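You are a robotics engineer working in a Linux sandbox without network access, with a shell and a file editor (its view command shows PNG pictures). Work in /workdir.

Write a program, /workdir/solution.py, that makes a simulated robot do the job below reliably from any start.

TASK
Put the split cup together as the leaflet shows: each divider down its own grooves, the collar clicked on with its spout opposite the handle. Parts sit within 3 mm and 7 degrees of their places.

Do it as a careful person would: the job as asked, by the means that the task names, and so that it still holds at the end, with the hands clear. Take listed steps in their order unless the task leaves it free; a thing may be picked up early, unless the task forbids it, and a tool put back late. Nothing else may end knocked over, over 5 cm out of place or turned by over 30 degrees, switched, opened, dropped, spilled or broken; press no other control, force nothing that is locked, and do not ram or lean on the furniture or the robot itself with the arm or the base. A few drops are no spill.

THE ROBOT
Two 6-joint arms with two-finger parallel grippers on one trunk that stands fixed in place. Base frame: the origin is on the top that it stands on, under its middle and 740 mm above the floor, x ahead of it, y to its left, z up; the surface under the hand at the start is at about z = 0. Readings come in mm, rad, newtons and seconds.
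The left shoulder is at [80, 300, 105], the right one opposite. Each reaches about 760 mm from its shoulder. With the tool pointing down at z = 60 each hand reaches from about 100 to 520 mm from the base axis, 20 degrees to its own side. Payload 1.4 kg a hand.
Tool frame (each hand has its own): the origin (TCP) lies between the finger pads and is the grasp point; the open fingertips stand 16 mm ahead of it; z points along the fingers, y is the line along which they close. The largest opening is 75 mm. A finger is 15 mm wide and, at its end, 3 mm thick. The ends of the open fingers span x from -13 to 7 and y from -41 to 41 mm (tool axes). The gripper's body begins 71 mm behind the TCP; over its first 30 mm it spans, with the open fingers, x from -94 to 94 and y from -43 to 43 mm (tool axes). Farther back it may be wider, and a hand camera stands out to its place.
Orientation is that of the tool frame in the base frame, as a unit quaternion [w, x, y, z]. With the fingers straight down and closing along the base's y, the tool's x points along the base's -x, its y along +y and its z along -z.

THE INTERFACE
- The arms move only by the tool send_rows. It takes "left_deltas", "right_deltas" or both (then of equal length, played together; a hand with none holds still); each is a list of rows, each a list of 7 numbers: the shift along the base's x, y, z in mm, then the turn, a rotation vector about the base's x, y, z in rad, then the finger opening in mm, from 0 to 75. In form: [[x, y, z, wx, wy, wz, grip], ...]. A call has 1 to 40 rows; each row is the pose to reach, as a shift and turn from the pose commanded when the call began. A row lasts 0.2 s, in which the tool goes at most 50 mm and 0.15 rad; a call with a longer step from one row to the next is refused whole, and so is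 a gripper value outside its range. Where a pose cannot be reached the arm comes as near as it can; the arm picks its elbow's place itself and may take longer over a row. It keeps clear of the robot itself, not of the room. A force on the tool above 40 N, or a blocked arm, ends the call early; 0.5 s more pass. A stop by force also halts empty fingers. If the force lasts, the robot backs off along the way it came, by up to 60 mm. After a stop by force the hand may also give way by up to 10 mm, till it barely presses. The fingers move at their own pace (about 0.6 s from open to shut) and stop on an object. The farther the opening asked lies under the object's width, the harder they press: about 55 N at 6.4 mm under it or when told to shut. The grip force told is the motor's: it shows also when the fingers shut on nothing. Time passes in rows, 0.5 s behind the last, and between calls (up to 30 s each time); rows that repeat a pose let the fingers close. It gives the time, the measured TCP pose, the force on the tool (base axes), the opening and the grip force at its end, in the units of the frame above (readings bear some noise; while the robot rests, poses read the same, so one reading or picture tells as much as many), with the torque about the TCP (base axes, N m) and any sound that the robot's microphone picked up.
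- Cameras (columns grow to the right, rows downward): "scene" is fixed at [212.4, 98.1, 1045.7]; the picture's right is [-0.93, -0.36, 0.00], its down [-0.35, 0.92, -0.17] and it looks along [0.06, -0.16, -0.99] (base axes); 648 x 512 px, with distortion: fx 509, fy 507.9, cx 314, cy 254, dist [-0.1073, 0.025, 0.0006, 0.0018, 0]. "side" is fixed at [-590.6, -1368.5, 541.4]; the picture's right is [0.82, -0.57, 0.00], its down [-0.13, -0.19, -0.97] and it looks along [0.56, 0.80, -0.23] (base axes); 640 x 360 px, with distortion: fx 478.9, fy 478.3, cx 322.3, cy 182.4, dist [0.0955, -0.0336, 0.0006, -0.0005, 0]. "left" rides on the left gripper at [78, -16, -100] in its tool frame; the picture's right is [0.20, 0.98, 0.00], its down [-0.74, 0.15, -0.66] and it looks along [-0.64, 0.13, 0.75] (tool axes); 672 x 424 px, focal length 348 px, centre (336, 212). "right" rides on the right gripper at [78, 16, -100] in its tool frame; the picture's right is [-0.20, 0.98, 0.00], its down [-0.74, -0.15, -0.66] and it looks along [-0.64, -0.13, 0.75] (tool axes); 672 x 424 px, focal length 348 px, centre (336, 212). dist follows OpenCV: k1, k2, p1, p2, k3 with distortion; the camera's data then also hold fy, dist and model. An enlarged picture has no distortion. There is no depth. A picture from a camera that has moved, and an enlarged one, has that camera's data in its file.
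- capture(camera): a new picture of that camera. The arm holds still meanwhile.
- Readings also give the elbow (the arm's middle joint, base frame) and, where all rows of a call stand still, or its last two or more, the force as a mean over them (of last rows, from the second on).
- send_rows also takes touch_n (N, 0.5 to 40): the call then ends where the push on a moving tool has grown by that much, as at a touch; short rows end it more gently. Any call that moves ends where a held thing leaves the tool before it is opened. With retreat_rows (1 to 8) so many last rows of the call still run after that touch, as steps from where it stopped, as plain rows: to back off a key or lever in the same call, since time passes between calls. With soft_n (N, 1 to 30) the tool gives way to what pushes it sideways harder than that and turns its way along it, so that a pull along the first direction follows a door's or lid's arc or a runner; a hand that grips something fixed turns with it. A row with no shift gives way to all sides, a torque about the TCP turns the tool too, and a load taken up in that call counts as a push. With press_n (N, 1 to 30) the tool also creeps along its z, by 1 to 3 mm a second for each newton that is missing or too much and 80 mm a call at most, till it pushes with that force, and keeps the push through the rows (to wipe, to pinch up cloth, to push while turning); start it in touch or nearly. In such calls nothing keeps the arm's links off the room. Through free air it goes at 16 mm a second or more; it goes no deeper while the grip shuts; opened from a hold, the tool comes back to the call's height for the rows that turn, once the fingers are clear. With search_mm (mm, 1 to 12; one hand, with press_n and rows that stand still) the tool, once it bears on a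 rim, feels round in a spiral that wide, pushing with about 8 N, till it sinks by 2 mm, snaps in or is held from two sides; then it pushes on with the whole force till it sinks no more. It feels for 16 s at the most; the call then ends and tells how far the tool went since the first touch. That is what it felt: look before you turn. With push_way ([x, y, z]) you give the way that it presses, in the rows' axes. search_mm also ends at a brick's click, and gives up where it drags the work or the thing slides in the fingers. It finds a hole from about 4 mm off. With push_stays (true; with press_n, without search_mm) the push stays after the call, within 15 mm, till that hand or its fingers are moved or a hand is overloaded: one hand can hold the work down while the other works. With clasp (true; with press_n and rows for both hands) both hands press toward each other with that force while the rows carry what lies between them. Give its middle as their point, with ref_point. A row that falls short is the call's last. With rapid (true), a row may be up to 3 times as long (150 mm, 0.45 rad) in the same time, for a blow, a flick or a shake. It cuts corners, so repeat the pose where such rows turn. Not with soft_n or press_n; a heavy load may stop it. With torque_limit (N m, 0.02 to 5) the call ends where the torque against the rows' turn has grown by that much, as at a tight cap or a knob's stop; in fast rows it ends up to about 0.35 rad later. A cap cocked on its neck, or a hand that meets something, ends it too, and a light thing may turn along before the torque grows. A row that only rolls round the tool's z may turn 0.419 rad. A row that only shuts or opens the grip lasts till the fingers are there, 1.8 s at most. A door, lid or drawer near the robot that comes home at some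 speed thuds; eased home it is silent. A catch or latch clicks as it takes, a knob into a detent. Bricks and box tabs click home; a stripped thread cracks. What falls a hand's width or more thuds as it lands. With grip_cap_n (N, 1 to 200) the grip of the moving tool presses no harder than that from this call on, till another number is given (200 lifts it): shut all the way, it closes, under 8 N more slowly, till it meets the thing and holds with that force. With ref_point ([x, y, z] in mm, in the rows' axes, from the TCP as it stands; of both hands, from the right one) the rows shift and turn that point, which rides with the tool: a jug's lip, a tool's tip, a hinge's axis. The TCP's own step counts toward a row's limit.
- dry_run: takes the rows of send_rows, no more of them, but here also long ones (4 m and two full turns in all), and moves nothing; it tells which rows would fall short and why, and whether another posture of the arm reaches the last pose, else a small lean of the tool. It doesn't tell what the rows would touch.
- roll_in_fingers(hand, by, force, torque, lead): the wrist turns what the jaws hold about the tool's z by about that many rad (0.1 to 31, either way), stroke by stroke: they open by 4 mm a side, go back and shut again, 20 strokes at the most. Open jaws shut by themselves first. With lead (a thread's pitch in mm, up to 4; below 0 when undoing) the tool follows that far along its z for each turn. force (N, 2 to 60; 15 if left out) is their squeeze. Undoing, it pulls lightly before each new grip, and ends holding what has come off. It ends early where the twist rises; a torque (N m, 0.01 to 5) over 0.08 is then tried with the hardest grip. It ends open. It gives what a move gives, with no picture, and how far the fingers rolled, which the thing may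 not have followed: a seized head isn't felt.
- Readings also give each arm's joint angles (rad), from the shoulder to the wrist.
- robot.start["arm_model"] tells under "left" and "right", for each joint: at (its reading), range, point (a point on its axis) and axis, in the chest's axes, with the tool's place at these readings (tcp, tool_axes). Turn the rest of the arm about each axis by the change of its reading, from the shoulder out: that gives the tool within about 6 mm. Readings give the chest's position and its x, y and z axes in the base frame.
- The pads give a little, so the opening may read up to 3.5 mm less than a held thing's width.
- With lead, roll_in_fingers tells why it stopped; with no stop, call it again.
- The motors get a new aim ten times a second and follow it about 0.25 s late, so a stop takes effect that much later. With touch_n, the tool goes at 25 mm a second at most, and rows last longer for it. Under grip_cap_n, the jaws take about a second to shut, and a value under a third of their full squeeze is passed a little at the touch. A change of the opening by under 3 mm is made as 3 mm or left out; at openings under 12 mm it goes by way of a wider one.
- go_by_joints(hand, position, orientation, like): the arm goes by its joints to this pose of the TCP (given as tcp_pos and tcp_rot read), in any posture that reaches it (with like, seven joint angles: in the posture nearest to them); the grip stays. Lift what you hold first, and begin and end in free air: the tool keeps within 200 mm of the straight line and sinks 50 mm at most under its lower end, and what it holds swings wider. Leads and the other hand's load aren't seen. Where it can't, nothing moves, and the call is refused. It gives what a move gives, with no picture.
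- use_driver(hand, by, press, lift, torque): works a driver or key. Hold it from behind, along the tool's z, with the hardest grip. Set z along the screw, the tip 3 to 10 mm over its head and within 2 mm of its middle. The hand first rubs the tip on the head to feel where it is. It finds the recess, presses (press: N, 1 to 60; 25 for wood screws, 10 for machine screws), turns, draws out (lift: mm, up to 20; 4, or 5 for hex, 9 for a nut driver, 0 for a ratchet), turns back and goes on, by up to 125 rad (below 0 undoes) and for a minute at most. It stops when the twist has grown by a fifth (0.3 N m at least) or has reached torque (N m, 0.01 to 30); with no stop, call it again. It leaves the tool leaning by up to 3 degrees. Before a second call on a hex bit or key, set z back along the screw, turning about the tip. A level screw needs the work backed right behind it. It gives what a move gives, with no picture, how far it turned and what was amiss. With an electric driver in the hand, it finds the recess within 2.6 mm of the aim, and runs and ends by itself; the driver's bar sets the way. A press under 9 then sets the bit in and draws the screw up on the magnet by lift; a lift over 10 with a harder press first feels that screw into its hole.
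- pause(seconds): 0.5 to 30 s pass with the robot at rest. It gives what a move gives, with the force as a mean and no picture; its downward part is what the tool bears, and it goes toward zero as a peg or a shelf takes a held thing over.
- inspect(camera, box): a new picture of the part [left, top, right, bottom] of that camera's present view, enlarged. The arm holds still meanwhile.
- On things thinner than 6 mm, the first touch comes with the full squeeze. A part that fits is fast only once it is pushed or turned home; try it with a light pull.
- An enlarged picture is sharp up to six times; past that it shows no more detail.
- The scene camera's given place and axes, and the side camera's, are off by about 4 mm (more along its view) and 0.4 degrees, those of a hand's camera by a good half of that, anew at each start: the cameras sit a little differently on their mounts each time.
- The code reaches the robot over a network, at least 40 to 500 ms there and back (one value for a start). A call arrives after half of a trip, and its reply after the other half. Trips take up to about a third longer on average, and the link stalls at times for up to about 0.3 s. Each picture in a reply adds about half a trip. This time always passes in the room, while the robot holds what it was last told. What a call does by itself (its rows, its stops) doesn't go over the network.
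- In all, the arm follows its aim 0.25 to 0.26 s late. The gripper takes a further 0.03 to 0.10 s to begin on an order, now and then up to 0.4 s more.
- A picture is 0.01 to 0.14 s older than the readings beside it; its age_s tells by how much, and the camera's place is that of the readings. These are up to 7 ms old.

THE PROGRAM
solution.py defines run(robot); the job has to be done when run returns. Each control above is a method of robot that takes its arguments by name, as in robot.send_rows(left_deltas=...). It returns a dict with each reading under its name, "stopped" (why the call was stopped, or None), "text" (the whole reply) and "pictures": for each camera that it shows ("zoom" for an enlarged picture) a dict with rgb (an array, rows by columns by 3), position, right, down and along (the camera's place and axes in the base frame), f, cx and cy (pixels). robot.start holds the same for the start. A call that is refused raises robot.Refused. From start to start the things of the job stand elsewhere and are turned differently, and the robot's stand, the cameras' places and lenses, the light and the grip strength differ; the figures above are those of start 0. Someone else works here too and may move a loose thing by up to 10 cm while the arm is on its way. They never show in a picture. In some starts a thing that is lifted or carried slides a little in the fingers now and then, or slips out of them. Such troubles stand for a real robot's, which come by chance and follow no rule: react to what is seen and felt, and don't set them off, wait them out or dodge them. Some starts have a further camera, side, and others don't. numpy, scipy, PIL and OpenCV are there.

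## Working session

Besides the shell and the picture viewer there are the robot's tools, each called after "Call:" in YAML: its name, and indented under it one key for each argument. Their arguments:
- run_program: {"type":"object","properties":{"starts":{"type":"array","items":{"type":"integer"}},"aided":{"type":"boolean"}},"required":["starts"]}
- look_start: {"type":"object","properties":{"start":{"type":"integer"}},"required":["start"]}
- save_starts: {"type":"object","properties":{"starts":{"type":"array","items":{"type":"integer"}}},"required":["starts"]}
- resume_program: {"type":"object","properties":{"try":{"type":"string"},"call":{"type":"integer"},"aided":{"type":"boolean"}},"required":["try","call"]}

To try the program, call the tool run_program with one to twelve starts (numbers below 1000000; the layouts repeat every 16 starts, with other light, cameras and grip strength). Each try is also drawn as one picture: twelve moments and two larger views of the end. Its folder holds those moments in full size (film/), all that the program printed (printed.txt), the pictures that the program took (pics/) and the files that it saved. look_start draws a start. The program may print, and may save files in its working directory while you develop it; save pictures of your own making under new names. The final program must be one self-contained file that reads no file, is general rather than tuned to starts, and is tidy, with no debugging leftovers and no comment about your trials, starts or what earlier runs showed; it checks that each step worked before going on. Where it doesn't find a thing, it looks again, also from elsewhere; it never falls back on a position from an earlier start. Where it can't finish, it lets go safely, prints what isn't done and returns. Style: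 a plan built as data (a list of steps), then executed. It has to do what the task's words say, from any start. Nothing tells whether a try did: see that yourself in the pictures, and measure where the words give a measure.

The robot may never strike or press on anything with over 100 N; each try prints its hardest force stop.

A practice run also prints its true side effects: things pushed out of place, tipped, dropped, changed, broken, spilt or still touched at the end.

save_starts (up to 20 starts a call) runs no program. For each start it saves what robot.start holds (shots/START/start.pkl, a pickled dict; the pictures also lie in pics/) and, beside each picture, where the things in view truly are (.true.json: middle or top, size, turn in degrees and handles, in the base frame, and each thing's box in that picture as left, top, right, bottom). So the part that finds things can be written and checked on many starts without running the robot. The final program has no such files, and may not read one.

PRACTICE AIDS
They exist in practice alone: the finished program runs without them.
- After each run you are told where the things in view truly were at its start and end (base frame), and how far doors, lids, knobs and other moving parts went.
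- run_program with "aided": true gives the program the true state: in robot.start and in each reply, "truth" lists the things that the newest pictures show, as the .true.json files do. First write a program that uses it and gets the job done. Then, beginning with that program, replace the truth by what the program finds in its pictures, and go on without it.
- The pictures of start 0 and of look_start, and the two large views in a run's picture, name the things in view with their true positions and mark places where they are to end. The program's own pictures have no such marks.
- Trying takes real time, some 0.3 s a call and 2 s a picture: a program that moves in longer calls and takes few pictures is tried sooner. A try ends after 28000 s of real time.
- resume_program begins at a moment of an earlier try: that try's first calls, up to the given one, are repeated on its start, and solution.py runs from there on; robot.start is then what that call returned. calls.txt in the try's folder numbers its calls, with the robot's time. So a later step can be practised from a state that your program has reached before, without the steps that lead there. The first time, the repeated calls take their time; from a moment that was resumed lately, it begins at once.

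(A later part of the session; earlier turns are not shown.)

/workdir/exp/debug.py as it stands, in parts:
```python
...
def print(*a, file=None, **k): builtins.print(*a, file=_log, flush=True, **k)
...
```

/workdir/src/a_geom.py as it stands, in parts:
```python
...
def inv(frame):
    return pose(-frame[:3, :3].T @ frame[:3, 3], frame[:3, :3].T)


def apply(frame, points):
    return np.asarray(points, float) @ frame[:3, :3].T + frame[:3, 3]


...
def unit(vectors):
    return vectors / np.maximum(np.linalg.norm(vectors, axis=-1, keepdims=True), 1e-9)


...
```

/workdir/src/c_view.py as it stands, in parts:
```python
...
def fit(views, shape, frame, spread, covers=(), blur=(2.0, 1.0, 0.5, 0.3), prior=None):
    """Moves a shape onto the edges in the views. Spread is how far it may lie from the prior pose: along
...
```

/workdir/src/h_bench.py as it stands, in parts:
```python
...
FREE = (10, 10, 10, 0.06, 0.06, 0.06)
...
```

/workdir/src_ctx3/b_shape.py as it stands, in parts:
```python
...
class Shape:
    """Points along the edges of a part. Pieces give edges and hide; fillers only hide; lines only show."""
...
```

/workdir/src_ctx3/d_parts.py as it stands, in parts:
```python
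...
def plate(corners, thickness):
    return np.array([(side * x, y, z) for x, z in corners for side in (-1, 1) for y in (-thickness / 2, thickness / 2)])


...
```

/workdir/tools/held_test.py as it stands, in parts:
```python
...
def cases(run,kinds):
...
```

```bash
cd /workdir; cat src/i_job.py
```

```text
# ---------------------------------------------------------------- how each part is handled

# A grasp is the tool's pose in the part's frame, with the opening before, while and after holding.
Grasp = namedtuple('Grasp', 'frame opening width let_go')
# grasps serve to fit a part, spare ones only to shift it on the table. turns: the ways round in which it fits.
# heights: above its seat, where it arrives, is lined up, is checked and is let go.
# guides: its points that enter first; slack: how far off they may be lined up, along its x and y.
# own_look: whether the holding hand's camera can see it and its seat.
Handling = namedtuple('Handling', 'grasps spare turns heights guides slack own_look')
BACK_OFF, LIFT = 50.0, 31.0


def grasps_at(point, bearings, pitches, *openings, ahead=PADS):
    """Grasps that put the fingers' pads, or their tips, on a point."""
    return [Grasp(pose(point, hand_axes(*np.radians((bearing, pitch)))) @ pose((0, 0, -ahead)), *openings)
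            for pitch in pitches for bearing in bearings]


def band_grasps():
    return [grasp for angle in (60, -60, 90, -90, 125, -125) for grasp in
            grasps_at((*51.5 * heading(np.radians(angle)), 13), (angle + 90, angle - 90), (0, 20, 38), 40, 13, 34)]


def flange_presses(angle):
    """The open fingertips on the collar's flange, leaning outward so that they bear as near its middle as they can."""
    return grasps_at((*33 * heading(np.radians(angle)), 14), (angle,), (20, 12, 30), OPEN, OPEN, OPEN, ahead=TIPS)


DIVIDER_HANDLING = Handling(grasps_at((0, 0, 100), (0, 180), (45, 52, 60), 30, 3, 10), [], (0, 180),
                            (112, 96, 72, 1), box((-45, 45), (0,), (0,)), (2.0, 1.4), False)
HANDLING = {
    **{name: DIVIDER_HANDLING for name in SHAPES if 'divider' in name},
    'handle': Handling(grasps_at((-20, 0, 49), (0, 180), (0, 15, 30, 45), 50, 18, 40), [], (0,),
                       (100, 80, 66, 48, 0), box((23,), (-8, 8), (0,)), (0.9, 1.8), False),
    'collar': Handling(grasps_at((63, 0, 22), (180, 0), (0, 12, 24, 36), 72, 46, 65), band_grasps(), (0,),
                       (40, 15, 1.5), box((-53, 53), (0,), (0,)), (1.6, 1.6), True),
    'comb': Handling(grasps_at((0, 0, 25), (90, -90), (0, 12, 25, 40), 30, 5, 16), [], (0, 180),
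                     (40, 19, 7, 0), box((0,), (-17, 17), (0,)), (1.8, 1.0), True),
}
Way = namedtuple('Way', 'leeway arm grasp frame')
AMPLE = 11.0


def bearing_of(hand):
    return yaw_of(hand @ pose(axes=DOWN))


class Planner:
    """Chooses arms, grasps and places."""

    def __init__(self, room):
        self.room = room

    @staticmethod
    def postures(arm, hold, rise):
        """The arm backed off from a hold, at it, and raised from it; None if one is out of reach."""
        postures = [None]
        for frame in (moved(hold, (0, 0, rise)), hold, hold @ pose((0, 0, -BACK_OFF))):
            postures.append(arm.posture(frame, postures[-1]))
            if postures[-1] is None:
                return None
        return np.array(postures[:0:-1])

    def leeway(self, arm, hold, rise, opening, solid):
        """The least room, in mm, that the arm has for working at a hold."""
        postures = self.postures(arm, hold, rise)
        if postures is None:
            return -np.inf
        room = self.room.clearance(*arm.balls(postures, opening), solid)
        room[:, FINGERTIP_BALLS] += 16
        return min(room[:, :ARM_BALLS].min(), 150 * min(map(arm.room, postures)))

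    def ways(self, grasps):
        return [Way(AMPLE, arm, grasp, None) for arm in self.room.arms for grasp in grasps]

    def holds(self, part, frames, ways, fitting=False):
        """Those of the ways that also serve for the part at one of these poses, the best first."""
        solid, handling, found = Solid(self.room.pieces([part])), HANDLING[part.name], []
        for (before, arm, grasp, _), frame in itertools.product(ways, frames):
            needs = (handling.heights[0], grasp.let_go) if fitting else (LIFT, grasp.opening)
            found.append(Way(min(before, self.leeway(arm, frame @ grasp.frame, *needs, solid)), arm, grasp, frame))
        return sorted([way for way in found if way.leeway > 2], key=lambda way: -way.leeway)

    def free_spots(self, part, way):
        """Poses on the table where a part could stand for being taken in this way."""
        solid, size = Solid(self.room.pieces([part])), np.linalg.norm(part.shape.bulk[:, :2], axis=1).max()
        for swing, distance, bearing in itertools.product(np.radians((0, 30, -30, 60, -60)), (300, 250, 350, 400, 200, 450),
                                                          np.radians(sorted(range(-90, 91, 10), key=abs))):
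            x, y = way.arm.base + distance * heading(bearing)
            if x > 130 and abs(y) < 430 and solid.distance([(x, y, 15), (x, y, 60)]).min() > size + 20:
                yield upright(x, y, 0, bearing + swing - bearing_of(way.grasp.frame))

    def spot_for(self, part, firsts, finals, wanted):
        """One of the first ways with a spot to which it can shift the part, for one of the final ways to take it."""
        for final in finals if firsts else []:
            for spot in self.free_spots(part, final):
                second = self.holds(part, [spot], [final._replace(leeway=AMPLE)])
                first = self.holds(part, [spot], firsts) if second and second[0].leeway >= max(wanted, 10) else []
                if first and first[0].leeway >= wanted:
                    return first[0]
        return None

    def choose(self, part, seats):
        """The way to take a part, and whether that leads to its seat or only to a spot where it can be taken anew."""
        handling = HANDLING[part.name]
        here = self.holds(part, [part.frame], self.ways(handling.grasps))
        direct = self.holds(part, seats, here, fitting=True)
        finals = self.holds(part, seats, self.ways(handling.grasps), fitting=True)[:3]
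        if direct and (direct[0].leeway > min(8, finals[0].leeway - 2) or part.carrier):
            return direct[0], True
        spare = self.holds(part, [part.frame], self.ways(handling.spare))
        for wanted, firsts in ((AMPLE, here), (7, here), (AMPLE, spare), (7, spare), (2, here + spare)):
            way = self.spot_for(part, [way for way in firsts if way.leeway >= wanted], finals, wanted)
            if way:
                return way, False
        if direct:
            return direct[0], True
        raise Trouble(f'neither arm can take the {part.name} to its place')

    def onward(self, part, seats, way):
        """The same for a part that is held already."""
        held = [way._replace(leeway=AMPLE, grasp=way.grasp._replace(frame=inv(part.offset)))]
        direct = self.holds(part, seats, held, fitting=True)
        if direct:
            return direct[0], True
        finals = self.holds(part, seats, self.ways(HANDLING[part.name].grasps), fitting=True)[:3]
        way = self.spot_for(part, held, finals, 2) if part.name in LOOSE else None
        if way is None:
            raise Trouble(f'the {part.name} cannot be brought to its place')
        return way, False

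    def presses(self, collar):
        """Ways to press on the collar's flange clear of its spout, those that lean away from their arm first."""
        def awkwardness(way):
            hold = way.frame @ way.grasp.frame
            return abs(wrap(bearing_of(hold) - np.arctan2(*(hold[:2, 3] - way.arm.base)[::-1]))) - 0.1 * way.leeway

        return sorted([way for angle in (0, 90, -90, 120, -120, 150, -150, 180)
                       for way in self.holds(collar, [collar.frame], self.ways(flange_presses(angle)))[:1]], key=awkwardness)

    @staticmethod
    def sights(part, base, seat):
        """Points that have to be in view while a part is lined up over its seat."""
        hover = base.frame @ seat @ pose((0, 0, HANDLING[part.name].heights[1]))
        return np.vstack([apply(frame, shape.points[np.linspace(0, len(shape.points) - 1, 30).astype(int)])
                          for shape, frame in ((part.shape, hover), (base.shape, base.frame))])

    def merits(self, arm, joints, sights, hold, postures):
        """How well the arm's camera, in each posture, shows these points while the other hand works at a hold."""
        tools, lens = arm.tools(joints), copy.copy(arm.camera)
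        lens.frame = arm.mount
        local = (sights - tools[:, None, :3, 3]) @ tools[:, :3, :3]
        shown = lens.within(lens.project(local), 25)
        sight = sights.mean(axis=0) - (tools @ arm.mount)[:, :3, 3]
        askew = np.abs(np.sin(np.arctan2(sight[:, 1], sight[:, 0]) - bearing_of(hold)))
        merits = (-25 * np.abs(askew - 0.85) - 0.08 * np.abs(np.linalg.norm(sight, axis=1) - 280)
                  - 25 * np.abs(unit(sight)[:, 2] + 0.5))
        hopeful = np.flatnonzero((shown.mean(axis=1) > 0.8) & (askew > 0.4))
        hopeful = hopeful[np.argsort(-merits[hopeful])[:400]]
        result = np.full(len(joints), -np.inf)
        if len(hopeful):
            hidden = hand_solid(OPEN).hides(local[hopeful].reshape(-1, 3), arm.mount[:3, 3], 3.0).reshape(len(hopeful), -1)
            balls = arm.balls(joints[hopeful], OPEN)
            room = np.minimum(self.room.clearance(*balls, Solid(self.room.pieces())),
                              self.room.from_partner(arm, *balls, postures)).min(axis=1)
            result[hopeful] = merits[hopeful] + np.where(room > 12, room.clip(0, 35), -np.inf) + 80 * (shown[hopeful] & ~hidden).mean(axis=1)
        return result

    def lookout(self, arm, sights, hold, postures):
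        """A posture from which the arm's camera watches the other hand work, from the side; its present one if that will do."""
        toward = sights.mean(axis=0)[:2] - arm.base
        middle = np.array([arm.swing(toward), 0.0, 1.7, 0.8, 1.57, 0.0])
        joints = middle + self.room.random.uniform(-1, 1, (20000, 6)) * (1.3, 1.3, 1.2, 0.7, 0.8, 1.3)
        for size in (0.15, 0.08, 0.04, 0):
            joints = np.clip(joints, arm.limits[:, 0] + 0.1, arm.limits[:, 1] - 0.1)
            merits = self.merits(arm, joints, sights, hold, postures)
            best = joints[np.argsort(-merits)[:12]]
            joints = np.vstack([best, np.repeat(best, 30, axis=0) + self.room.random.normal(0, size, (360, 6))])
        present = self.merits(arm, arm.joints[None], sights, hold, postures)[0]
        if np.isinf(merits.max()):
            return None
        return arm.joints if present > merits.max() - 12 else best[0]
```

```bash
cd /workdir; cat src/j_work.py; cat exp/debug.py
```

```text
# ---------------------------------------------------------------- the work

IN_HAND = (0.4, 0.4, 0.4, 0.004, 0.004, 0.004)
ATTEMPTS = 5


class Worker:
    def __init__(self, bench):
        self.bench, self.room, self.planner = bench, bench.room, Planner(bench.room)
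        self.watcher = self.way = None

    # -- taking and leaving

    def postures(self, arm, hold, rise):
        postures = self.planner.postures(arm, hold, rise)
        if postures is None:
            raise Trouble(f'the {arm.side} arm cannot reach there')
        return postures

    def approach(self, arm, part, grasp):
        """Brings the hand before a grasp, by what its camera shows."""
        postures = self.postures(arm, part.frame @ grasp.frame, LIFT)
        arm.opening = grasp.opening
        self.bench.move(arm, postures[0], postures)
        for _ in range(3):
            self.bench.look_at(arm, part if part.name in LOOSE else part.ground)
            before = part.frame @ grasp.frame @ pose((0, 0, -BACK_OFF))
            if np.linalg.norm(gap(arm.frame, before)[0]) < 6:
                break
            arm.glide(before)

    @staticmethod
    def hold(arm, part, frame):
        part.put(frame, arm)
        arm.load = apply(part.offset, part.shape.points[::len(part.shape.points) // 70])

    def take(self, arm, part, grasp):
        self.approach(arm, part, grasp)
        hold = part.frame @ grasp.frame
        top = apply(part.carrier.frame, part.carrier.shape.bulk)[:, 2].max() if part.carrier else 0
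        lift = max(top + 12 - part.frame[2, 3], LIFT)
        arm.glide(hold @ pose((0, 0, -20)))
        for _ in range(3):
            arm.glide(hold, 7)
            if np.linalg.norm(gap(arm.frame, hold)[0]) < 2:
                break
        arm.grip(0)
        if abs(arm.width - grasp.width) > 3.5 or arm.width < 0.5:
            arm.grip(grasp.opening)
            arm.glide(arm.frame @ pose((0, 0, -BACK_OFF)))
            raise Lost(f'the fingers missed the {part.name}')
        self.hold(arm, part, part.frame)
        arm.glide(moved(arm.frame, (0, 0, lift)), 6)

    @staticmethod
    def let_go(arm, part, grasp, frame, carrier=None):
        arm.load = arm.load[:0]
        arm.grip(grasp.let_go)
        part.put(frame, carrier)
        arm.glide(arm.frame @ pose((0, 0, -BACK_OFF)), 8)

    def set_down(self, arm, part, grasp, spot):
        postures = self.postures(arm, spot @ inv(part.offset), LIFT)
        self.bench.move(arm, postures[-1], postures)
        arm.glide(moved(spot, (0, 0, 12)) @ inv(part.offset), 7)
        arm.follow(arm.line(moved(spot, (0, 0, -5)) @ inv(part.offset), 2), touch_n=12)
        self.let_go(arm, part, grasp, flattened(part.frame))

    # -- measuring

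    def views_of(self, arm, part, base):
        """Pictures of a part from the hands that can see it, each placed by the thing that the part goes on."""
        eyes = [self.watcher] if self.watcher else []
        lens = self.bench.lens(arm)
        if not eyes or HANDLING[part.name].own_look and lens.within(lens.project(apply(base.frame, base.shape.points))).mean() > 0.6:
            eyes.append(arm)
        for eye in eyes:
            self.bench.look_at(eye, base)
        return [self.bench.picture(eye, apply(part.frame, part.shape.bulk), 18) for eye in eyes]

    def gauge(self, arm, part, base, spread=FREE):
        """Measures how the held part lies."""
        views, covers = self.views_of(arm, part, base), self.bench.covers(part)
        if len(views) > 1 or part.shape is COMB:
            spread = IN_HAND
        guesses = [arm.frame @ pose((0, 0, PADS), turn((0, angle, 0))) @ pose((0, 0, -PADS)) @ part.offset
                   for angle in (0, -0.08, 0.08, -0.17, 0.17, -0.3, 0.3)]
        frame, share = sighted(views[0], part.shape, guesses, 22, spread, covers)
        if len(views) > 1:
            for view in views[::-1]:
                frame, _ = sighted(view, part.shape, [frame], 10, spread, covers)
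            frame, share = fit(views, part.shape, frame, FREE, covers)
        if share < LEAST_SHARE_NEAR:
            raise Trouble(f'the {part.name} cannot be made out in the hand')
        self.hold(arm, part, frame)

    @staticmethod
    def miss(part, seat, height):
        """How far the part is off its line over the seat, in units of its slack, and how far above a height."""
        handling = HANDLING[part.name]
        off = apply(inv(seat) @ part.frame, handling.guides) - handling.guides
        return np.linalg.norm(off[:, :2] / handling.slack, axis=1).max(), off[:, 2].mean() - height

    def check_seated(self, arm, part, base):
        seat, view = part.frame, self.views_of(arm, part, base)[0]
        frame, share = sighted(view, part.shape, [seat], 12, IN_HAND, self.bench.covers(part))
        top = part.shape.middle * (1, 1, 2)
        return apply(inv(seat) @ frame, top) - top, share

    # -- fitting

    def bring(self, arm, part, base, seat):
        """Carries the held part over its seat, and sets the other hand's camera to watch if there is room for that."""
        handling, partner = HANDLING[part.name], self.room.partner(arm)
        hold = base.frame @ seat @ inv(part.offset)
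        postures = self.postures(arm, hold, handling.heights[0])
        lookout = self.planner.lookout(partner, self.planner.sights(part, base, seat), hold, postures)
        self.watcher = None if lookout is None else partner
        if self.watcher:
            partner.opening = OPEN
            self.bench.move(partner, lookout)
            self.bench.look_at(partner, base)
        elif not handling.own_look:
            raise Trouble(f'there is no place from which to watch the {part.name}')
        arrival = arm.posture(moved(base.frame @ seat @ inv(part.offset), (0, 0, handling.heights[0])))
        self.bench.move(arm, arrival, () if self.watcher else postures)
        if self.watcher and not self.room.travel(partner, lookout):
            raise Trouble(f'there is no clear way for the {partner.side} arm')
        self.gauge(arm, part, base)

    def line_up(self, arm, part, base, seat):
        hover = HANDLING[part.name].heights[1]
        for attempt in range(16):
            arm.ease(base.frame @ seat @ pose((0, 0, hover + 2 * (attempt == 0))) @ inv(part.offset), (0, 0, 15))
            allowed = 1 + 0.04 * attempt
            if self.miss(part, base.frame @ seat, hover)[0] < allowed or attempt == 0:
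                self.gauge(arm, part, base)
                if self.miss(part, base.frame @ seat, hover)[0] < allowed:
                    return
        raise Trouble(f'the {part.name} cannot be lined up')

    def lower(self, arm, part, base, seat):
        """Lowers the lined-up part in stages. Tells whether it went down freely."""
        stages = HANDLING[part.name].heights[2:]
        for height in stages:
            arm.follow(arm.line(base.frame @ seat @ pose((0, 0, height)) @ inv(part.offset), 3), touch_n=15)
            if height != stages[-1] or len(stages) == 1:
                self.gauge(arm, part, base, IN_HAND)
            aside, above = self.miss(part, base.frame @ seat, height)
            if above > 4 or aside > 3:
                return False
        return True

    def draw_out(self, arm, part, seat):
        below = -self.miss(part, seat, HANDLING[part.name].heights[0])[1]
        arm.follow(arm.line(moved(arm.frame, (0, 0, below)), 5))

    def insert(self, arm, part, base, seat):
        for _ in range(4):
            try:
                self.line_up(arm, part, base, seat)
                if self.lower(arm, part, base, seat):
                    return
            except Trouble:
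                self.draw_out(arm, part, base.frame @ seat)
                raise
            self.draw_out(arm, part, base.frame @ seat)
            self.gauge(arm, part, base)
        raise Trouble(f'the {part.name} does not go in')

    def fit_part(self, step):
        """Takes a part to its seat, by way of a spot on the table where no one grasp will do."""
        part, base = self.bench.things[step.part], self.bench.things[step.base]
        for _ in range(4):
            seats = [base.frame @ step.seat @ upright(0, 0, 0, np.radians(angle)) for angle in HANDLING[part.name].turns]
            held = part.carrier in self.room.arms
            self.way, final = self.planner.onward(part, seats, self.way) if held else self.planner.choose(part, seats)
            _, arm, grasp, target = self.way
            seat = inv(base.frame) @ target
            if not held:
                self.take(arm, part, grasp)
            if final:
                self.bring(arm, part, base, seat)
                self.insert(arm, part, base, seat)
                self.let_go(arm, part, grasp, base.frame @ seat, base)
                self.check_seated(arm, part, base)
                return
            self.set_down(arm, part, grasp, target)
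        raise Trouble(f'the {part.name} cannot be taken the right way')

    def click_on(self, step):
        """Presses on the collar's flange with the open fingertips until it is heard to snap."""
        part, base = self.bench.things[step.part], self.bench.things[step.base]
        for _, arm, grasp, _ in self.planner.presses(part)[:3]:
            self.approach(arm, part, grasp)
            arm.glide(moved(part.frame @ grasp.frame, (0, 0, 20)))
            for _ in range(4):
                arm.ease(moved(part.frame @ grasp.frame, (0, 0, 7)), (0, 0, 12))
                if np.linalg.norm(gap(arm.frame, part.frame @ grasp.frame)[0][:2]) < 2:
                    break
            arm.follow(arm.line(part.frame @ grasp.frame, 2))
            snapped = arm.press((12, 20, 25, 29, 33))
            arm.glide(moved(arm.frame, (0, 0, 30)))
            if snapped:
                part.put(base.frame @ step.seat, base)
                return
        raise Trouble(f'the {part.name} does not click on')

    # -- going through the plan

    def regroup(self):
        """Gets the arms out of the way and finds the loose things anew."""
        for part in self.bench.things.values():
            arm = part.carrier
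            if arm in self.room.arms and arm.width < 0.5:
                arm.load = arm.load[:0]
                part.put(flattened(part.frame))
                if part.name not in LOOSE:
                    raise Trouble(f'the {part.name} has fallen')
        self.bench.survey([name for name in LOOSE if self.bench.things[name].carrier is None])
        for arm in self.room.arms:
            arm.forget()

    def carry_out(self, step):
        for attempt in range(ATTEMPTS):
            try:
                return step.action(self, step)
            except Trouble as trouble:
                if attempt == ATTEMPTS - 1:
                    raise
                print(f'Trying again: {trouble}.')
                self.regroup()

    def finish(self):
        for arm in self.room.arms:
            self.bench.park(arm)


Step = namedtuple('Step', 'action part base seat')
FLOOR = 5.2
PLAN = [
    Step(Worker.fit_part, 'purple divider', 'cup', pose((0, 0, FLOOR))),
    Step(Worker.fit_part, 'first teal divider', 'cup', pose((0, GROOVE_PITCH, FLOOR))),
    Step(Worker.fit_part, 'second teal divider', 'cup', pose((0, -GROOVE_PITCH, FLOOR))),
    Step(Worker.fit_part, 'first pink divider', 'cup', pose((0, 2 * GROOVE_PITCH, FLOOR))),
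    Step(Worker.fit_part, 'second pink divider', 'cup', pose((0, -2 * GROOVE_PITCH, FLOOR))),
    Step(Worker.fit_part, 'handle', 'cup', pose((-82.75, 0, 18.8))),
    Step(Worker.fit_part, 'collar', 'cup', pose((0, 0, 86.2))),
    Step(Worker.click_on, 'collar', 'cup', pose((0, 0, 84.9))),
    Step(Worker.fit_part, 'comb', 'collar', pose((62, 0, 14))),
]


def run(robot):
    bench = Bench(robot)
    worker = Worker(bench)
    bench.draw_back()
    bench.survey(list(LOOKS))
    for step in PLAN:
        worker.carry_out(step)
    worker.finish()




# ================================================================ DEBUG (not part of the final file)
import pickle, time, traceback
np.set_printoptions(precision=1, suppress=True, linewidth=200)
import builtins
_log = open('log.txt', 'w')
def print(*a, file=None, **k): builtins.print(*a, file=_log, flush=True, **k)
DBG = dict(n=0, truth={}, rec=[], calls=0, t0=time.time())
def _show(T): return f"{T[:3,3]} y{np.degrees(yaw_of(T)):.1f} t{np.degrees([T[0,2],T[1,2]])}"
def _draw(view, items):
    im = view.rgb[:, :, ::-1].copy()
    for k, (sh, T, cov) in enumerate(items):
        _, px, n = outline(view, sh, T, cov)
        for p in px[::2]:
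            cv2.circle(im, tuple((p * 16).astype(int)), 10, [(0, 255, 255), (0, 255, 0), (255, 0, 255)][k % 3], -1, cv2.LINE_AA, 4)
    return im
class _Robot:
    Refused = None
    def __init__(s, r): s.r = r; s.start = r.start; s.Refused = r.Refused
    def __getattr__(s, name):
        f = getattr(s.r, name)
        def g(**kw):
            rep = f(**kw); DBG['calls'] += 1
            if name == 'send_rows' and (rep['stopped'] or 'reach' in rep['text'] or rep.get('heard')):
                print(f"   #{DBG['calls']} !!", ' / '.join(l for l in rep['text'].split('\n') if not l.startswith(('left', 'right', 'chest', 'clock', 'stops so')))[:200])
            if name == 'dry_run' and 'short' in rep['text']: print('   dry:', rep['text'][:200])
            if 'truth' in rep: DBG['truth'] = rep['truth']
            return rep
        return g
def _wrap(cls, name, after):
    f = getattr(cls, name)
    def g(self, *a, **k):
        try: r = f(self, *a, **k)
        except Trouble as e:
            after(self, e, *a, **k); raise
        after(self, r, *a, **k); return r
    setattr(cls, name, g)
_last = {}
def _spy(name):
    f = globals()[name]
    def g(view, shape, *a, **k):
        r = f(view, shape, *a, **k); _last['fit'] = (view, shape, r); return r
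    globals()[name] = g
for _n in ('fit', 'sighted', 'standing'): _spy(_n)
def _pic(self, r, arm, *a, **k):
    r.call = DBG['calls']
_wrap(Bench, 'picture', _pic)
def _find(self, r, name, view, arm=None):
    t = self.things[name]; print(f"#{DBG['calls']} find {name} {r} last share {_last['fit'][2][1]:.2f}", _show(t.frame) if r else '')
_wrap(Bench, 'find', _find)
_wrap(Bench, 'read_rack', lambda s, r, *a: print('rack:', [(t.name[:9], int(t.offset[1, 3]), round(float(np.degrees(t.offset[1, 2])), 1)) for t in s.things.values() if t.carrier is s.things['rack']]))
_tb = Bench.take_bearings
def _take_bearings(self, arm, thing, view):
    f0, t0, still = arm.frame, thing.frame, arm.way_since_learning() < .005
    try: _tb(self, arm, thing, view)
    finally:
        d, w = gap(t0, thing.frame) if still else gap(f0, arm.frame)
        if not still: view.frame = arm.frame @ inv(f0) @ view.frame
        if not still or np.abs(d).max() > 0.5 or _last['fit'][2][1] < 0.6: print(f"  #{view.call} {arm.side} sees {thing.name} share {_last['fit'][2][1]:.2f} {'thing moved' if still else 'hand off'} {d} {np.degrees(w)}")
        view.items = [(self.whole(thing), thing.frame, self.covers(thing))]
        cv2.imwrite(f'o{view.call:03d}.jpg', _draw(view, view.items))
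        DBG['rec'].append(dict(kind='bearings', call=view.call, side=arm.side, thing=thing.name, frame=thing.frame, view=view.frame, read=arm.read, true=arm.frame, joints=arm.joints))
Bench.take_bearings = _take_bearings
_wrap(Worker, 'views_of', lambda s, r, *a: _last.update(views=r))
def _gh(self, r, arm, part, base, *a):
    if isinstance(r, Lost): return
    views = _last['views']
    print(f"  held {part.name[:10]} x{len(views)} share {_last['fit'][2][1]:.2f} tool-in-part {inv(part.offset)[:3,3]} pitch {np.degrees(np.arccos(-inv(part.offset)[2,2])):.1f} w {arm.width} F {arm.force} REL {_show(inv(base.frame)@part.frame)}", _true_rel(part, base))
    for v in views:
        cv2.imwrite(f'o{v.call:03d}.jpg', _draw(v, getattr(v, 'items', []) + [(part.shape, part.frame if not isinstance(r, Exception) else _last['fit'][2][0], self.bench.covers(part))]))
    DBG['rec'].append(dict(kind='held', calls=[v.call for v in views], part=part.name, frame=part.frame, views=[v.frame for v in views], hand=arm.frame, width=arm.width, side=arm.side, things={n: t.frame for n, t in self.bench.things.items() if t.offset is not None}))
_wrap(Worker, 'gauge', _gh)
def _cs(self, r, arm, part, base):
    print('  SEATED', part.name, r, _true_rel(part, base))
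    if not isinstance(r, Exception):
        v = _last['views'][0]; cv2.imwrite(f'o{v.call:03d}.jpg', _draw(v, [(part.shape, _last['fit'][2][0], self.bench.covers(part))]))
        DBG['rec'].append(dict(kind='seated', calls=[v.call], part=part.name, views=[v.frame], hands=[(a.frame, a.width) for a in self.room.arms], things={n: t.frame for n, t in self.bench.things.items() if t.offset is not None}))
_wrap(Worker, 'check_seated', _cs)
_press = Arm.press
def _press2(self, *a, **k):
    send = self.send; f0 = self.read; log = []
    def spy(aims, **kw):
        r = send(aims, **kw); log.append(f"{gap(f0, self.read)[0]} F{self.force}"); return r
    self.send = spy
    try: r = _press(self, *a, **k)
    finally: del self.send
    print('  press', self.side, r, *log, sep='\n      '); return r
Arm.press = _press2
def _true_rel(part, base):
    T = DBG['truth']; T = T.get('things', []) if isinstance(T, dict) else T
    if not T: return ''
    def best(th):
        c = apply(th.frame, th.shape.middle); key = th.name.split()[-1]
        L = [t for t in T if key == t['name'].split()[-1]]
        return (min(L, key=lambda t: np.linalg.norm(t['centre'] - c)), c) if L else (None, c)
    (p, cp), (b, cb) = best(part), best(base)
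    if p is None or b is None: return ''
    return f"ERR {cp - cb - np.array(p['centre']) + b['centre']} yaw {np.degrees(wrap(2*(yaw_of(part.frame)-yaw_of(base.frame)-np.radians(p['yaw']-b['yaw'])))/2):.1f} tilts {p['tilt']},{b['tilt']}"
_miss = Worker.miss
def _miss2(part, seat, h):
    r = _miss(part, seat, h); print(f"    #{DBG['calls']} at {h}: aside {r[0]:.1f} above {r[1]:.1f} {(inv(seat)@part.frame)[:2,3]}"); return r
Worker.miss = staticmethod(_miss2)
_wrap(Room, 'travel', lambda s, r, arm, end: print(f"  #{DBG['calls']} travel {arm.side} -> {arm.frame[:3,3]} off {gap(arm.read, arm.tools(end)[0])[0]} {'' if r is True else r or 'no clear way'}"))
for _n in ('choose', 'onward'): _wrap(Planner, _n, lambda s, r, part, *a: print(f"#{DBG['calls']} t={time.time()-DBG['t0']:.0f} CHOOSE {part.name}:", r if isinstance(r, Exception) else f"{r[0].arm.side} lee {r[0].leeway:.0f} w {r[0].grasp.width} pitch {np.degrees(np.arccos(-r[0].grasp.frame[2,2])):.0f} bearing {np.degrees(bearing_of(r[0].grasp.frame)):.0f} final {r[1]} to {_show(r[0].frame)}"))
def _snap(worker, k):
    b = worker.bench; st = dict(b.robot.start)
    st['pictures'] = {n: {**p, 'rgb': p['rgb'].shape} for n, p in st['pictures'].items()}; st.pop('truth', None)
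    key = lambda c: None if c is None else c.name if isinstance(c, Thing) else b.arms.index(c)
    pickle.dump(dict(start=st, step=k, calls=DBG['calls'], things={n: (key(t.carrier), t.offset) for n, t in b.things.items()},
        arms=[{n: v for n, v in vars(a).items() if n not in ('robot', 'camera')} for a in b.arms]), open(f"state_{k}_{DBG['calls']}.pkl", 'wb'))
def _hook(k, step):
    def action(worker, st):
        _snap(worker, k); print(f"#{DBG['calls']} ===== STEP {k} {step.action.__name__} {step.part}"); step.action(worker, st)
    return step._replace(action=action)
PLAN[:] = [_hook(k, st) for k, st in enumerate(PLAN)]
RESUME = None
def _resume(robot):
    import base64; S = pickle.loads(base64.b64decode(RESUME))
    for p in S['start']['pictures'].values(): p['rgb'] = np.zeros(p['rgb'], np.uint8)
    robot.start = S['start']; DBG['calls'] = S['calls']; del PLAN[:S['step']]
    def restore(b, *a):
        for n, (c, o) in S['things'].items():
            b.things[n].offset = None if o is None else squared(o); b.things[n].carrier = None if c is None else b.things[c] if isinstance(c, str) else b.arms[c]
        for arm, d in zip(b.arms, S['arms']): vars(arm).update(d)
        Bench.survey = survey
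    survey = Bench.survey; Bench.draw_back = lambda s: None; Bench.survey = restore
_run = run
def run(robot):
    robot = _Robot(robot)
    if RESUME: _resume(robot)
    try: _run(robot)
    except Exception: traceback.print_exc(file=_log); builtins.print(traceback.format_exc()[-150:])
    print(f"END calls {DBG['calls']} t={time.time()-DBG['t0']:.0f}")
    pickle.dump(DBG['rec'], open('rec.pkl', 'wb'))
```

```bash
cd /workdir; cat tools/dev.py tools/held_test.py tools/plan_test.py tools/summ.py tools/build.sh tools/resume.sh; ls runs
```

```text
import glob,json,pickle,os,time
for f in sorted(glob.glob('/workdir/src/[a-z]_*.py')): exec(compile(open(f).read(),f,'exec'))
np.set_printoptions(precision=2,suppress=True,linewidth=200)
def loadpic(f):
    f=f[:-4] if f.endswith('.png') else f
    d=json.load(open(f+'.json')); d['rgb']=cv2.imread(f+'.png')[:,:,::-1].copy(); return d
def V(f): return View(loadpic(f))
def draw(view,items,s=1,crop=None,covers=(),gamma=1):
    im=view.rgb[:,:,::-1].copy()
    if gamma!=1: im=(255*(im/255.)**gamma).astype(np.uint8)
    im=cv2.resize(im,None,fx=s,fy=s,interpolation=cv2.INTER_CUBIC)
    cols=[(0,255,255),(255,0,255),(0,255,0),(255,255,0),(0,0,255)]
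    for k,(sh,T) in enumerate(items):
        _,px,n=outline(view,sh,T,covers)
        for p,m in zip((px+.5)*s-.5,n):
            t=np.array([m[1],-m[0]])*1.2
            cv2.line(im,tuple(((p-t)*16).astype(int)),tuple(((p+t)*16).astype(int)),cols[k%5],1,cv2.LINE_AA,4)
    if crop is not None: im=im[int(crop[1]*s):int(crop[3]*s),int(crop[0]*s):int(crop[2]*s)]
    return im
def grid(ims,out,cols=2):
    h=max(i.shape[0] for i in ims);w=max(i.shape[1] for i in ims);r=(len(ims)+cols-1)//cols
    M=np.zeros((h*r,w*cols,3),np.uint8)
    for k,i in enumerate(ims): M[k//cols*h:k//cols*h+i.shape[0],k%cols*w:k%cols*w+i.shape[1]]=i
    cv2.imwrite(out,M)
def show(T): return f"{T[:3,3]} yaw {np.degrees(yaw_of(T)):.2f} tilt {np.degrees([T[0,2],T[1,2]])}"
def locate(view,shape,T,reach=30,rolls=(-6,-3,0,3,6),spread=(10,10,10,.06,.06,.06),covers=()):
    m=apply(T,shape.middle)
    res=search(view,shape,[rolled(view,T,m,np.radians(a)) for a in rolls],reach,covers)
    out=[fit([view],shape,swung(view,f,a,b),spread,covers) for s,f,a,b in res]
    return max(out,key=lambda o:o[1])
def shapefit(build,P,free,groups,blur=(1,.5,.3,.2),spacing=2.0,covers=lambda g:(),psig=1.0,plain=False):
    """build(P)->(pieces,lines,fillers); groups: list of [views,T]"""
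    P=dict(P);P0=dict(P)
    for width in blur:
        pcs,lines,fil=build(P); sh=Shape(pcs,lines,fil,spacing)
        def verts(Q):
            a,b,_=build(Q); return np.vstack([*a,*b])
        V0=verts(P); E=[];o=0
        for pc in pcs:
            pc=np.asarray(pc,float)
            for e in hull_edges(pc): E.append([o+np.abs(pc-x).sum(1).argmin() for x in e])
            o+=len(pc)
        for l in lines:
            E+=[[o+k,o+k+1] for k in range(len(l)-1)];o+=len(l)
        E=np.array(E);A=V0[E[:,0]];D=V0[E[:,1]]-A
        t=(((sh.points[:,None]-A)*D).sum(2)/np.maximum((D*D).sum(1),1e-9)).clip(0,1)
        k=np.linalg.norm(A+t[...,None]*D-sh.points[:,None],axis=2).argmin(1);t=t[np.arange(len(k)),k][:,None]
        dV=np.array([(verts({**P,n:P[n]+.01})-V0)*100 for n in free]); dP=dV[:,E[k,0]]*(1-t)+dV[:,E[k,1]]*t
        F=[]
        for gi,g in enumerate(groups):
            for v in g[0]:
                seen,px,n=outline(v,sh,g[1],covers(g))
                if len(seen)<8: continue
                sg=max(width*v.scale(apply(g[1],sh.middle)),.7); pr=profiles(v,px,n,int(3*sg+4));of_,st_=edges_across(pr);fs=filled_sides(v,sh,g[1],seen);F.append((gi,v,seen,px,n,sg,of_,st_*(paint_match(pr,*fs)*(fs[0]^fs[1])[:,None] if plain else 1)))
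        x=np.zeros(len(free));N=len(free)+6*len(groups)
        for it in range(10):
            H=np.eye(N)*1e-2;b=np.zeros(N);H[:len(free),:len(free)]+=np.eye(len(free))/psig**2
            b[:len(free)]=(np.array([P0[n]-P[n] for n in free])-x)/psig**2;sc=[]
            pts=sh.points+np.tensordot(x,dP,1)
            for gi,v,seen,px,n,sg,off,st in F:
                T=groups[gi][1];X=apply(T,pts[seen]);now=v.project(X);m=apply(T,sh.middle)
                ms=off-((now-px)*n).sum(1)[:,None];w=st*np.exp(-.5*(ms/sg)**2);tot=w.sum(1);tr=tot/(tot+.1);miss=(w*ms).sum(1)/np.maximum(tot,1e-9)
                r=np.stack([((v.project(X+.01*a)-now)*n).sum(1)*100 for a in np.eye(3)],1)
                J=np.zeros((len(seen),N));J[:,:len(free)]=((dP[:,seen]@T[:3,:3].T)*r).sum(2).T
                J[:,len(free)+6*gi:len(free)+6*gi+6]=np.c_[r,np.cross(X-m,r)]
                W=J*(tr/(2*sg*sg))[:,None];H+=W.T@J;b+=W.T@miss;sc.append(tr.mean())
            for gi,g in enumerate(groups):
                if len(g)>2 and g[2] is not None:
                    i=len(free)+6*gi;H[i:i+6,i:i+6]+=np.diag(1/np.square(g[2]))*30
            s=np.linalg.solve(H,b);x+=s[:len(free)]
            for gi,g in enumerate(groups):
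                d=s[len(free)+6*gi:][:6];m=apply(g[1],sh.middle);g[1]=pose(m+d[:3],turn(d[3:]))@pose(-m)@g[1]
        for n,d in zip(free,x):P[n]+=d
    sd=np.sqrt(np.diag(np.linalg.inv(H)))
    print(' '.join(f"{n}={P[n]:.2f}({s:.2f})" for n,s in zip(free,sd)));print(np.array(sc))
    return P
def ray(v,px):
    f=(np.array(px,float)-v.centre)/v.focal; return v.eye,unit(v.frame[:3,:3]@np.r_[f,1])
def tri(rays):
    A=sum(np.eye(3)-np.outer(d,d) for o,d in rays);b=sum((np.eye(3)-np.outer(d,d))@o for o,d in rays)
    p=np.linalg.solve(A,b);return p,np.array([np.linalg.norm(np.cross(p-o,d)) for o,d in rays])
def tcp(r,h):
    q=r[h+'_tcp_rot'];return pose(r[h+'_tcp_pos'],Rotation.from_quat([*q[1:],q[0]]).as_matrix())
def onplane(v,px,T,axis,val):
    o,d=ray(v,px);o=apply(inv(T),o);d=T[:3,:3].T@d;return o+d*(val-o[axis])/d[axis]
def truth_of(n):
    T={}
    for f in glob.glob(f'/workdir/shots/{n%16}/pics/000_*.true.json'):
        for t in json.load(open(f))['things']:
            P=upright(*t['centre'][:2],t['foot_top_z'][0],np.radians(t['yaw']))
            if 'collar' in t['name']: P=P@pose((-11.3,0,0))
            if t['name']=='split cup': P=P@pose((7.5,0,0))
            T[t['name'].split()[-1] if 'divider' not in t['name'] else t['name']+str(t['centre'][0])]=P
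    return T
def survey_pics(n):
    d=glob.glob(f'/workdir/runs/00[89]_start{n}')[0]
    return V(sorted(glob.glob(d+'/pics/*scene.png'))[-1]),[V(f) for f in sorted(glob.glob(d+'/pics/*zoom.png'))]
class Fake:
    def __init__(s,n): s.start=pickle.load(open(f'/workdir/shots/{n%16}/start.pkl','rb'))
def parked0(arm,heading,reach=190,z=215):
    return arm.posture(pose((*(arm.base+reach*np.array([np.cos(heading),np.sin(heading)])),z),hand_axes(heading,np.radians(25))))
def fake_bench(n):
    b=Bench(Fake(n));T=truth_of(n)
    for a in b.arms: a.joints=a.posture(parked(a,PARKING[a.side]));a.read=a.tools(a.joints)[0]
    ds=sorted([k for k in T if 'divider' in k],key=lambda k:T[k][0,3])
    b.things['rack'].put(upright(*np.mean([T[k][:2,3] for k in ds],0),0,yaw_of(T[ds[0]])))
    for k in ('leaflet','collar','handle','cup'): b.things[k].put(T[k])
    b.things['holder'].put(flattened(T['comb']));b.things['comb'].put(T['comb'],b.things['holder'])
    for k,nm in zip(ds,('first pink','second pink','first teal','purple','second teal')): b.things[nm+' divider'].put(T[k],b.things['rack'])
    return b
def rec(run): return pickle.load(open(f'/workdir/runs/{run}/rec.pkl','rb'))
def runview(run,call,frame=None):
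    d=f'/workdir/runs/{run}';L=[l.split() for l in open(d+'/calls.txt')]
    pics=sorted(f for f in glob.glob(d+'/pics/*.png') if not os.path.basename(f).startswith('000'))
    C=[int(l[0]) for l in L if l[-1] in('inspect','capture')];k=C.index(call)-len(C)
    v=V(pics[k])
    if frame is not None: v.frame=frame
    return v

def state_bench(path):
    S=pickle.load(open(glob.glob('/workdir/runs/'+path+'*.pkl')[0],'rb'))
    for p in S['start']['pictures'].values(): p['rgb']=np.zeros(p['rgb'],np.uint8)
    f=Fake(0);f.start=S['start'];b=Bench(f)
    for n,(c,o) in S['things'].items():
        b.things[n].offset=None if o is None else squared(o); b.things[n].carrier=None if c is None else b.things[c] if isinstance(c,str) else b.arms[c]
    for arm,d in zip(b.arms,S['arms']): vars(arm).update(d)
    return b
exec(open('/workdir/tools/dev.py').read())
import sys,re
def nums(s): return np.array([float(x) for x in re.findall(r'-?\d+\.?\d*(?:e-?\d+)?',s)])
def cases(run,kinds):
    d=f'/workdir/runs/{run}';L=[l for l in open(d+'/log.txt' if os.path.exists(d+'/log.txt') else d+'/printed.txt') if l.startswith('  held')]
    R=[r for r in rec(run) if r['kind']=='held'];assert len(L)==len(R),(run,len(L),len(R))
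    first=set()
    for l,r in zip(L,R):
        m=re.search(r'ERR \[(.*?)\] yaw (\S+)',l)
        if not m or not any(k in r['part'] for k in kinds): continue
        r['run']=run;r['shape']=SHAPES[r['part']];r['true']=apply(r['frame'],r['shape'].middle)-nums(m[1]);r['yaw']=yaw_of(r['frame'])-np.radians(float(m[2]))
        r['V']=[runview(run,c,f) for c,f in zip(r['calls'],r['views'])]
        T={n:f for n,f in r['things'].items() if n!=r['part']}
        r['covers']=[(hand_solid(r['width']),r['hand'],2.)]+[(SHAPES[n].solid,f,.4) for n,f in T.items()]+[(CUP_WALL,T['cup'],0.)]
        yield r
def err(r,F): return np.r_[apply(F,r['shape'].middle)-r['true'],np.degrees(wrap(2*(yaw_of(F)-r['yaw']))/2)]
exec(open('/workdir/tools/dev.py').read())
import sys
for n in map(int,sys.argv[1:]):
    b=fake_bench(n);w=Planner(b.room);print('start',n)
    for st in PLAN:
        part,base=b.things[st.part],b.things[st.base];t0=time.time()
        if st.action is Worker.click_on:
            if n<2: print('   press',[f'{x.arm.side[0]}{x.leeway:.0f} p{np.degrees(np.arccos(-x.grasp.frame[2,2])):.0f} {x.grasp.frame[:2,3].round()}' for x in w.presses(part)],f'{time.time()-t0:.1f}s')
            continue
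        seats=[base.frame@st.seat@upright(0,0,0,np.radians(a)) for a in HANDLING[part.name].turns]
        o=''
        try:
            for k in range(3):
                (lee,arm,G,tg),fin=w.choose(part,seats);g=G.frame;o+=f' [{lee:.0f}] w{G.width}'
                o+=f" {arm.side} p{np.degrees(np.arccos(-g[2,2])):.0f} b{np.degrees(yaw_of(g@pose(axes=DOWN))):.0f} "+('' if fin else f"{tg[:2,3].round()} {np.degrees(yaw_of(tg)):.0f} ;")
                part.put(tg,base if fin else None)
                if fin: break
            H=HANDLING[part.name];ob=b.room.partner(arm)
            S=w.sights(part,base,inv(base.frame)@tg);po=w.postures(arm,tg@g,H.heights[0]);q=w.lookout(ob,S,tg@g,po)
            if q is not None: c=ob.tools(q)[0]@ob.mount;sg=S.mean(0)-c[:3,3];o+=f" eye {c[:3,3].round()} d{np.linalg.norm(sg):.0f} az{np.degrees(wrap(np.arctan2(sg[1],sg[0])-bearing_of(tg@g))):.0f} m{w.merits(ob,q[None],S,tg@g,po)[0]:.0f} {'stay' if q is ob.joints else ''}";ob.joints=q
        except Trouble as e: o+=str(e);part.put(seats[0],base)
        if n<2 or 'divider' not in st.part and (st.part!='comb' or n==6): print('  ',st.part,o,f'{time.time()-t0:.1f}s')
import os,sys,re,numpy as np
def nums(s): return np.array([float(x) for x in re.findall(r'-?\d+\.?\d*(?:e-?\d+)?',s)])
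for d in sys.argv[1:]:
    print('=====',d)
    g=0;worst=0;minshare=1;inpress=False;dry=0
    for l in open(d+'/log.txt' if os.path.exists(d+'/log.txt') else d+'/printed.txt'):
        l=l.rstrip()
        if 'STEP' in l or l.startswith('END'):
            if g>6 or worst>3 or minshare<0.6: print(f'     gauges {g} worstERR {worst:.1f} minshare {minshare:.2f}'+(f' dry {dry}' if dry else ''))
            g=0;worst=0;minshare=1;dry=0
            if l.startswith('END'): print(l)
        elif l.startswith('  held'):
            g+=1;minshare=min(minshare,float(re.search(r'share (\S+)',l)[1]))
            m=re.search(r'ERR \[(.*?)\]',l)
            if m: worst=max(worst,np.abs(nums(m[1])).max())
        elif 'dry:' in l: dry+=1
        elif 'CHOOSE' in l:
            if 'final True' not in l or 'divider' in l and 'left lee 11' not in l: print(l[:130])
        elif 'SEATED' in l:
            v=nums(l.split('ERR')[0])[-5:]
            if 'array' not in l or np.abs(v[:3]).max()>1.5 or v[-1]<.6: print(l.replace('np.float64','').replace('array','')[:120])
        elif l.strip()=='False': print('  press failed')
        elif any(k in l for k in('Trying','!!','Trouble','Error','Not done','no clear','False last')) and 'raise' not in l and 'heard: snap' not in l: print(l[:130])
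        elif 'sees' in l:
            s=float(re.search(r'share (\S+)',l)[1]);v=nums(l.split('off' if 'off' in l else 'moved')[1])
            if s<0.6 or np.linalg.norm(v[:3])>14 or 'moved' in l and np.linalg.norm(v[:3])>3: print(l[:120])
cd /workdir; cat src/[a-z]_*.py > solution.py
for f in "$@"; do cat exp/$f.py >> solution.py; done
python3 -c "exec(open('solution.py').read())"
# usage: sh tools/resume.sh runs/NNN_startX STEP [exp files]  -> builds solution.py with the state embedded; prints the call number
cd /workdir; r=$1; k=$2; shift; shift; sh tools/build.sh debug "$@"
f=$(ls $r/state_${k}_*.pkl | head -1); echo "RESUME = '$(base64 -w0 $f)'" >> solution.py; echo $f
001_start0
003_start4
004_start4
005_start0
006_start0
006_start16
007_start1
007_start8
008_start16
008_start17
008_start18
008_start19
008_start20
008_start21
008_start22
008_start23
009_start24
009_start25
009_start26
009_start27
009_start28
009_start29
009_start30
009_start31
010_start0
011_start0
012_start32
013_start32
014_start0
015_start0
016_start0
017_start0
018_start0
019_start33
019_start34
019_start35
019_start36
020_start0
021_start37
021_start38
021_start39
021_start40
021_start41
021_start43
021_start49
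021_start51
```

```bash
cd /workdir; cp -r src src_ctx4; cat > /tmp/g.py <<'EOF'
exec(open('/workdir/tools/held_test.py').read())
def dshape(half,e,t=2.9):
    return Shape([plate(((half-3-e,e),(half-e,4),(half-e,84-e)),t),plate(((15-e,84-e),(15-e,105),(14.1-e*.7,107.1-e*.7),(12,108-e)),t)],spacing=1.5,plain=True)
H={'purple':49,'teal':45.5,'pink':34.5}
C=[]
for run in ('019_start34','019_start36','021_start38','021_start41','021_start43','021_start49','021_start51'):
    seen={}
    for r in cases(run,['divider']):
        z=(inv(r['things']['cup'])@r['frame'])[2,3]
        if 96<z<108: seen[r['part']]=r
    C+=list(seen.values())
print(len(C))
for e,t in ((0,2.9),(0.15,2.9),(0.3,2.9),(0.15,2.5)):
    S={k:dshape(h,e,t) for k,h in H.items()};out={}
    for r in C:
        k=r['part'].split()[-2];F,s=fit(r['V'],S[k],r['frame'],FREE,r['covers'])
        d=apply(F,r['shape'].middle)-r['true'];v=r['V'][0];w=unit(r['true']-v.eye)
        out.setdefault(r['part'],[]).append([d@w,*(r['things']['cup'][:3,:3].T@d),s])
    print('e',e,'t',t)
    for k,v in out.items(): v=np.array(v);print('  ',k[:11],'depth,x,y,z,share mean',v.mean(0),'sd',v.std(0)[:4])
EOF
time python3 /tmp/g.py
```

```text
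35
e 0 t 2.9
   purple divi depth,x,y,z,share mean [ 1.43  0.08  0.96 -0.71  0.8 ] sd [0.9  1.1  0.71 0.57]
   first teal  depth,x,y,z,share mean [ 1.59  0.21  1.3  -0.68  0.69] sd [0.97 0.87 0.79 0.36]
   second teal depth,x,y,z,share mean [ 1.15  0.4   0.92 -0.82  0.73] sd [0.67 0.42 0.55 0.32]
   first pink  depth,x,y,z,share mean [ 2.68  0.44  2.33 -0.83  0.79] sd [1.   1.22 0.8  0.49]
   second pink depth,x,y,z,share mean [ 1.5  -0.01  1.39 -0.43  0.83] sd [0.87 0.83 0.75 0.52]
e 0.15 t 2.9
   purple divi depth,x,y,z,share mean [ 0.5   0.22  0.24 -0.33  0.8 ] sd [0.8  0.75 0.64 0.56]
   first teal  depth,x,y,z,share mean [ 0.58  0.36  0.51 -0.28  0.7 ] sd [0.92 0.51 0.74 0.36]
   second teal depth,x,y,z,share mean [ 0.43  0.7   0.36 -0.48  0.73] sd [1.13 0.37 0.87 0.39]
   first pink  depth,x,y,z,share mean [ 1.4   0.56  1.28 -0.37  0.79] sd [0.91 0.74 0.7  0.46]
   second pink depth,x,y,z,share mean [0.44 0.16 0.6  0.01 0.83] sd [0.77 0.57 0.68 0.51]
e 0.3 t 2.9
   purple divi depth,x,y,z,share mean [-0.41  0.37 -0.46  0.04  0.8 ] sd [0.73 0.53 0.59 0.55]
   first teal  depth,x,y,z,share mean [-0.46  0.55 -0.31  0.16  0.7 ] sd [0.85 0.34 0.7  0.36]
   second teal depth,x,y,z,share mean [-0.74  0.79 -0.53  0.05  0.73] sd [0.9  0.54 0.62 0.36]
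   first pink  depth,x,y,z,share mean [0.17 0.66 0.26 0.08 0.78] sd [0.81 0.4  0.59 0.45]
   second pink depth,x,y,z,share mean [-0.58  0.32 -0.16  0.42  0.83] sd [0.67 0.68 0.64 0.52]
e 0.15 t 2.5
   purple divi depth,x,y,z,share mean [-0.03  0.32 -0.19 -0.13  0.8 ] sd [0.79 0.57 0.63 0.58]
   first teal  depth,x,y,z,share mean [-0.02  0.49  0.02 -0.03  0.7 ] sd [0.9  0.25 0.75 0.4 ]
   second teal depth,x,y,z,share mean [ 0.08  0.85  0.03 -0.45  0.73] sd [1.61 0.54 1.14 0.78]
   first pink  depth,x,y,z,share mean [ 0.8   0.64  0.77 -0.16  0.79] sd [0.93 0.56 0.7  0.47]
   second pink depth,x,y,z,share mean [-0.16  0.28  0.13  0.24  0.83] sd [0.74 0.63 0.64 0.51]
real	0m9.736s
user	0m9.001s
sys	0m0.532s
```

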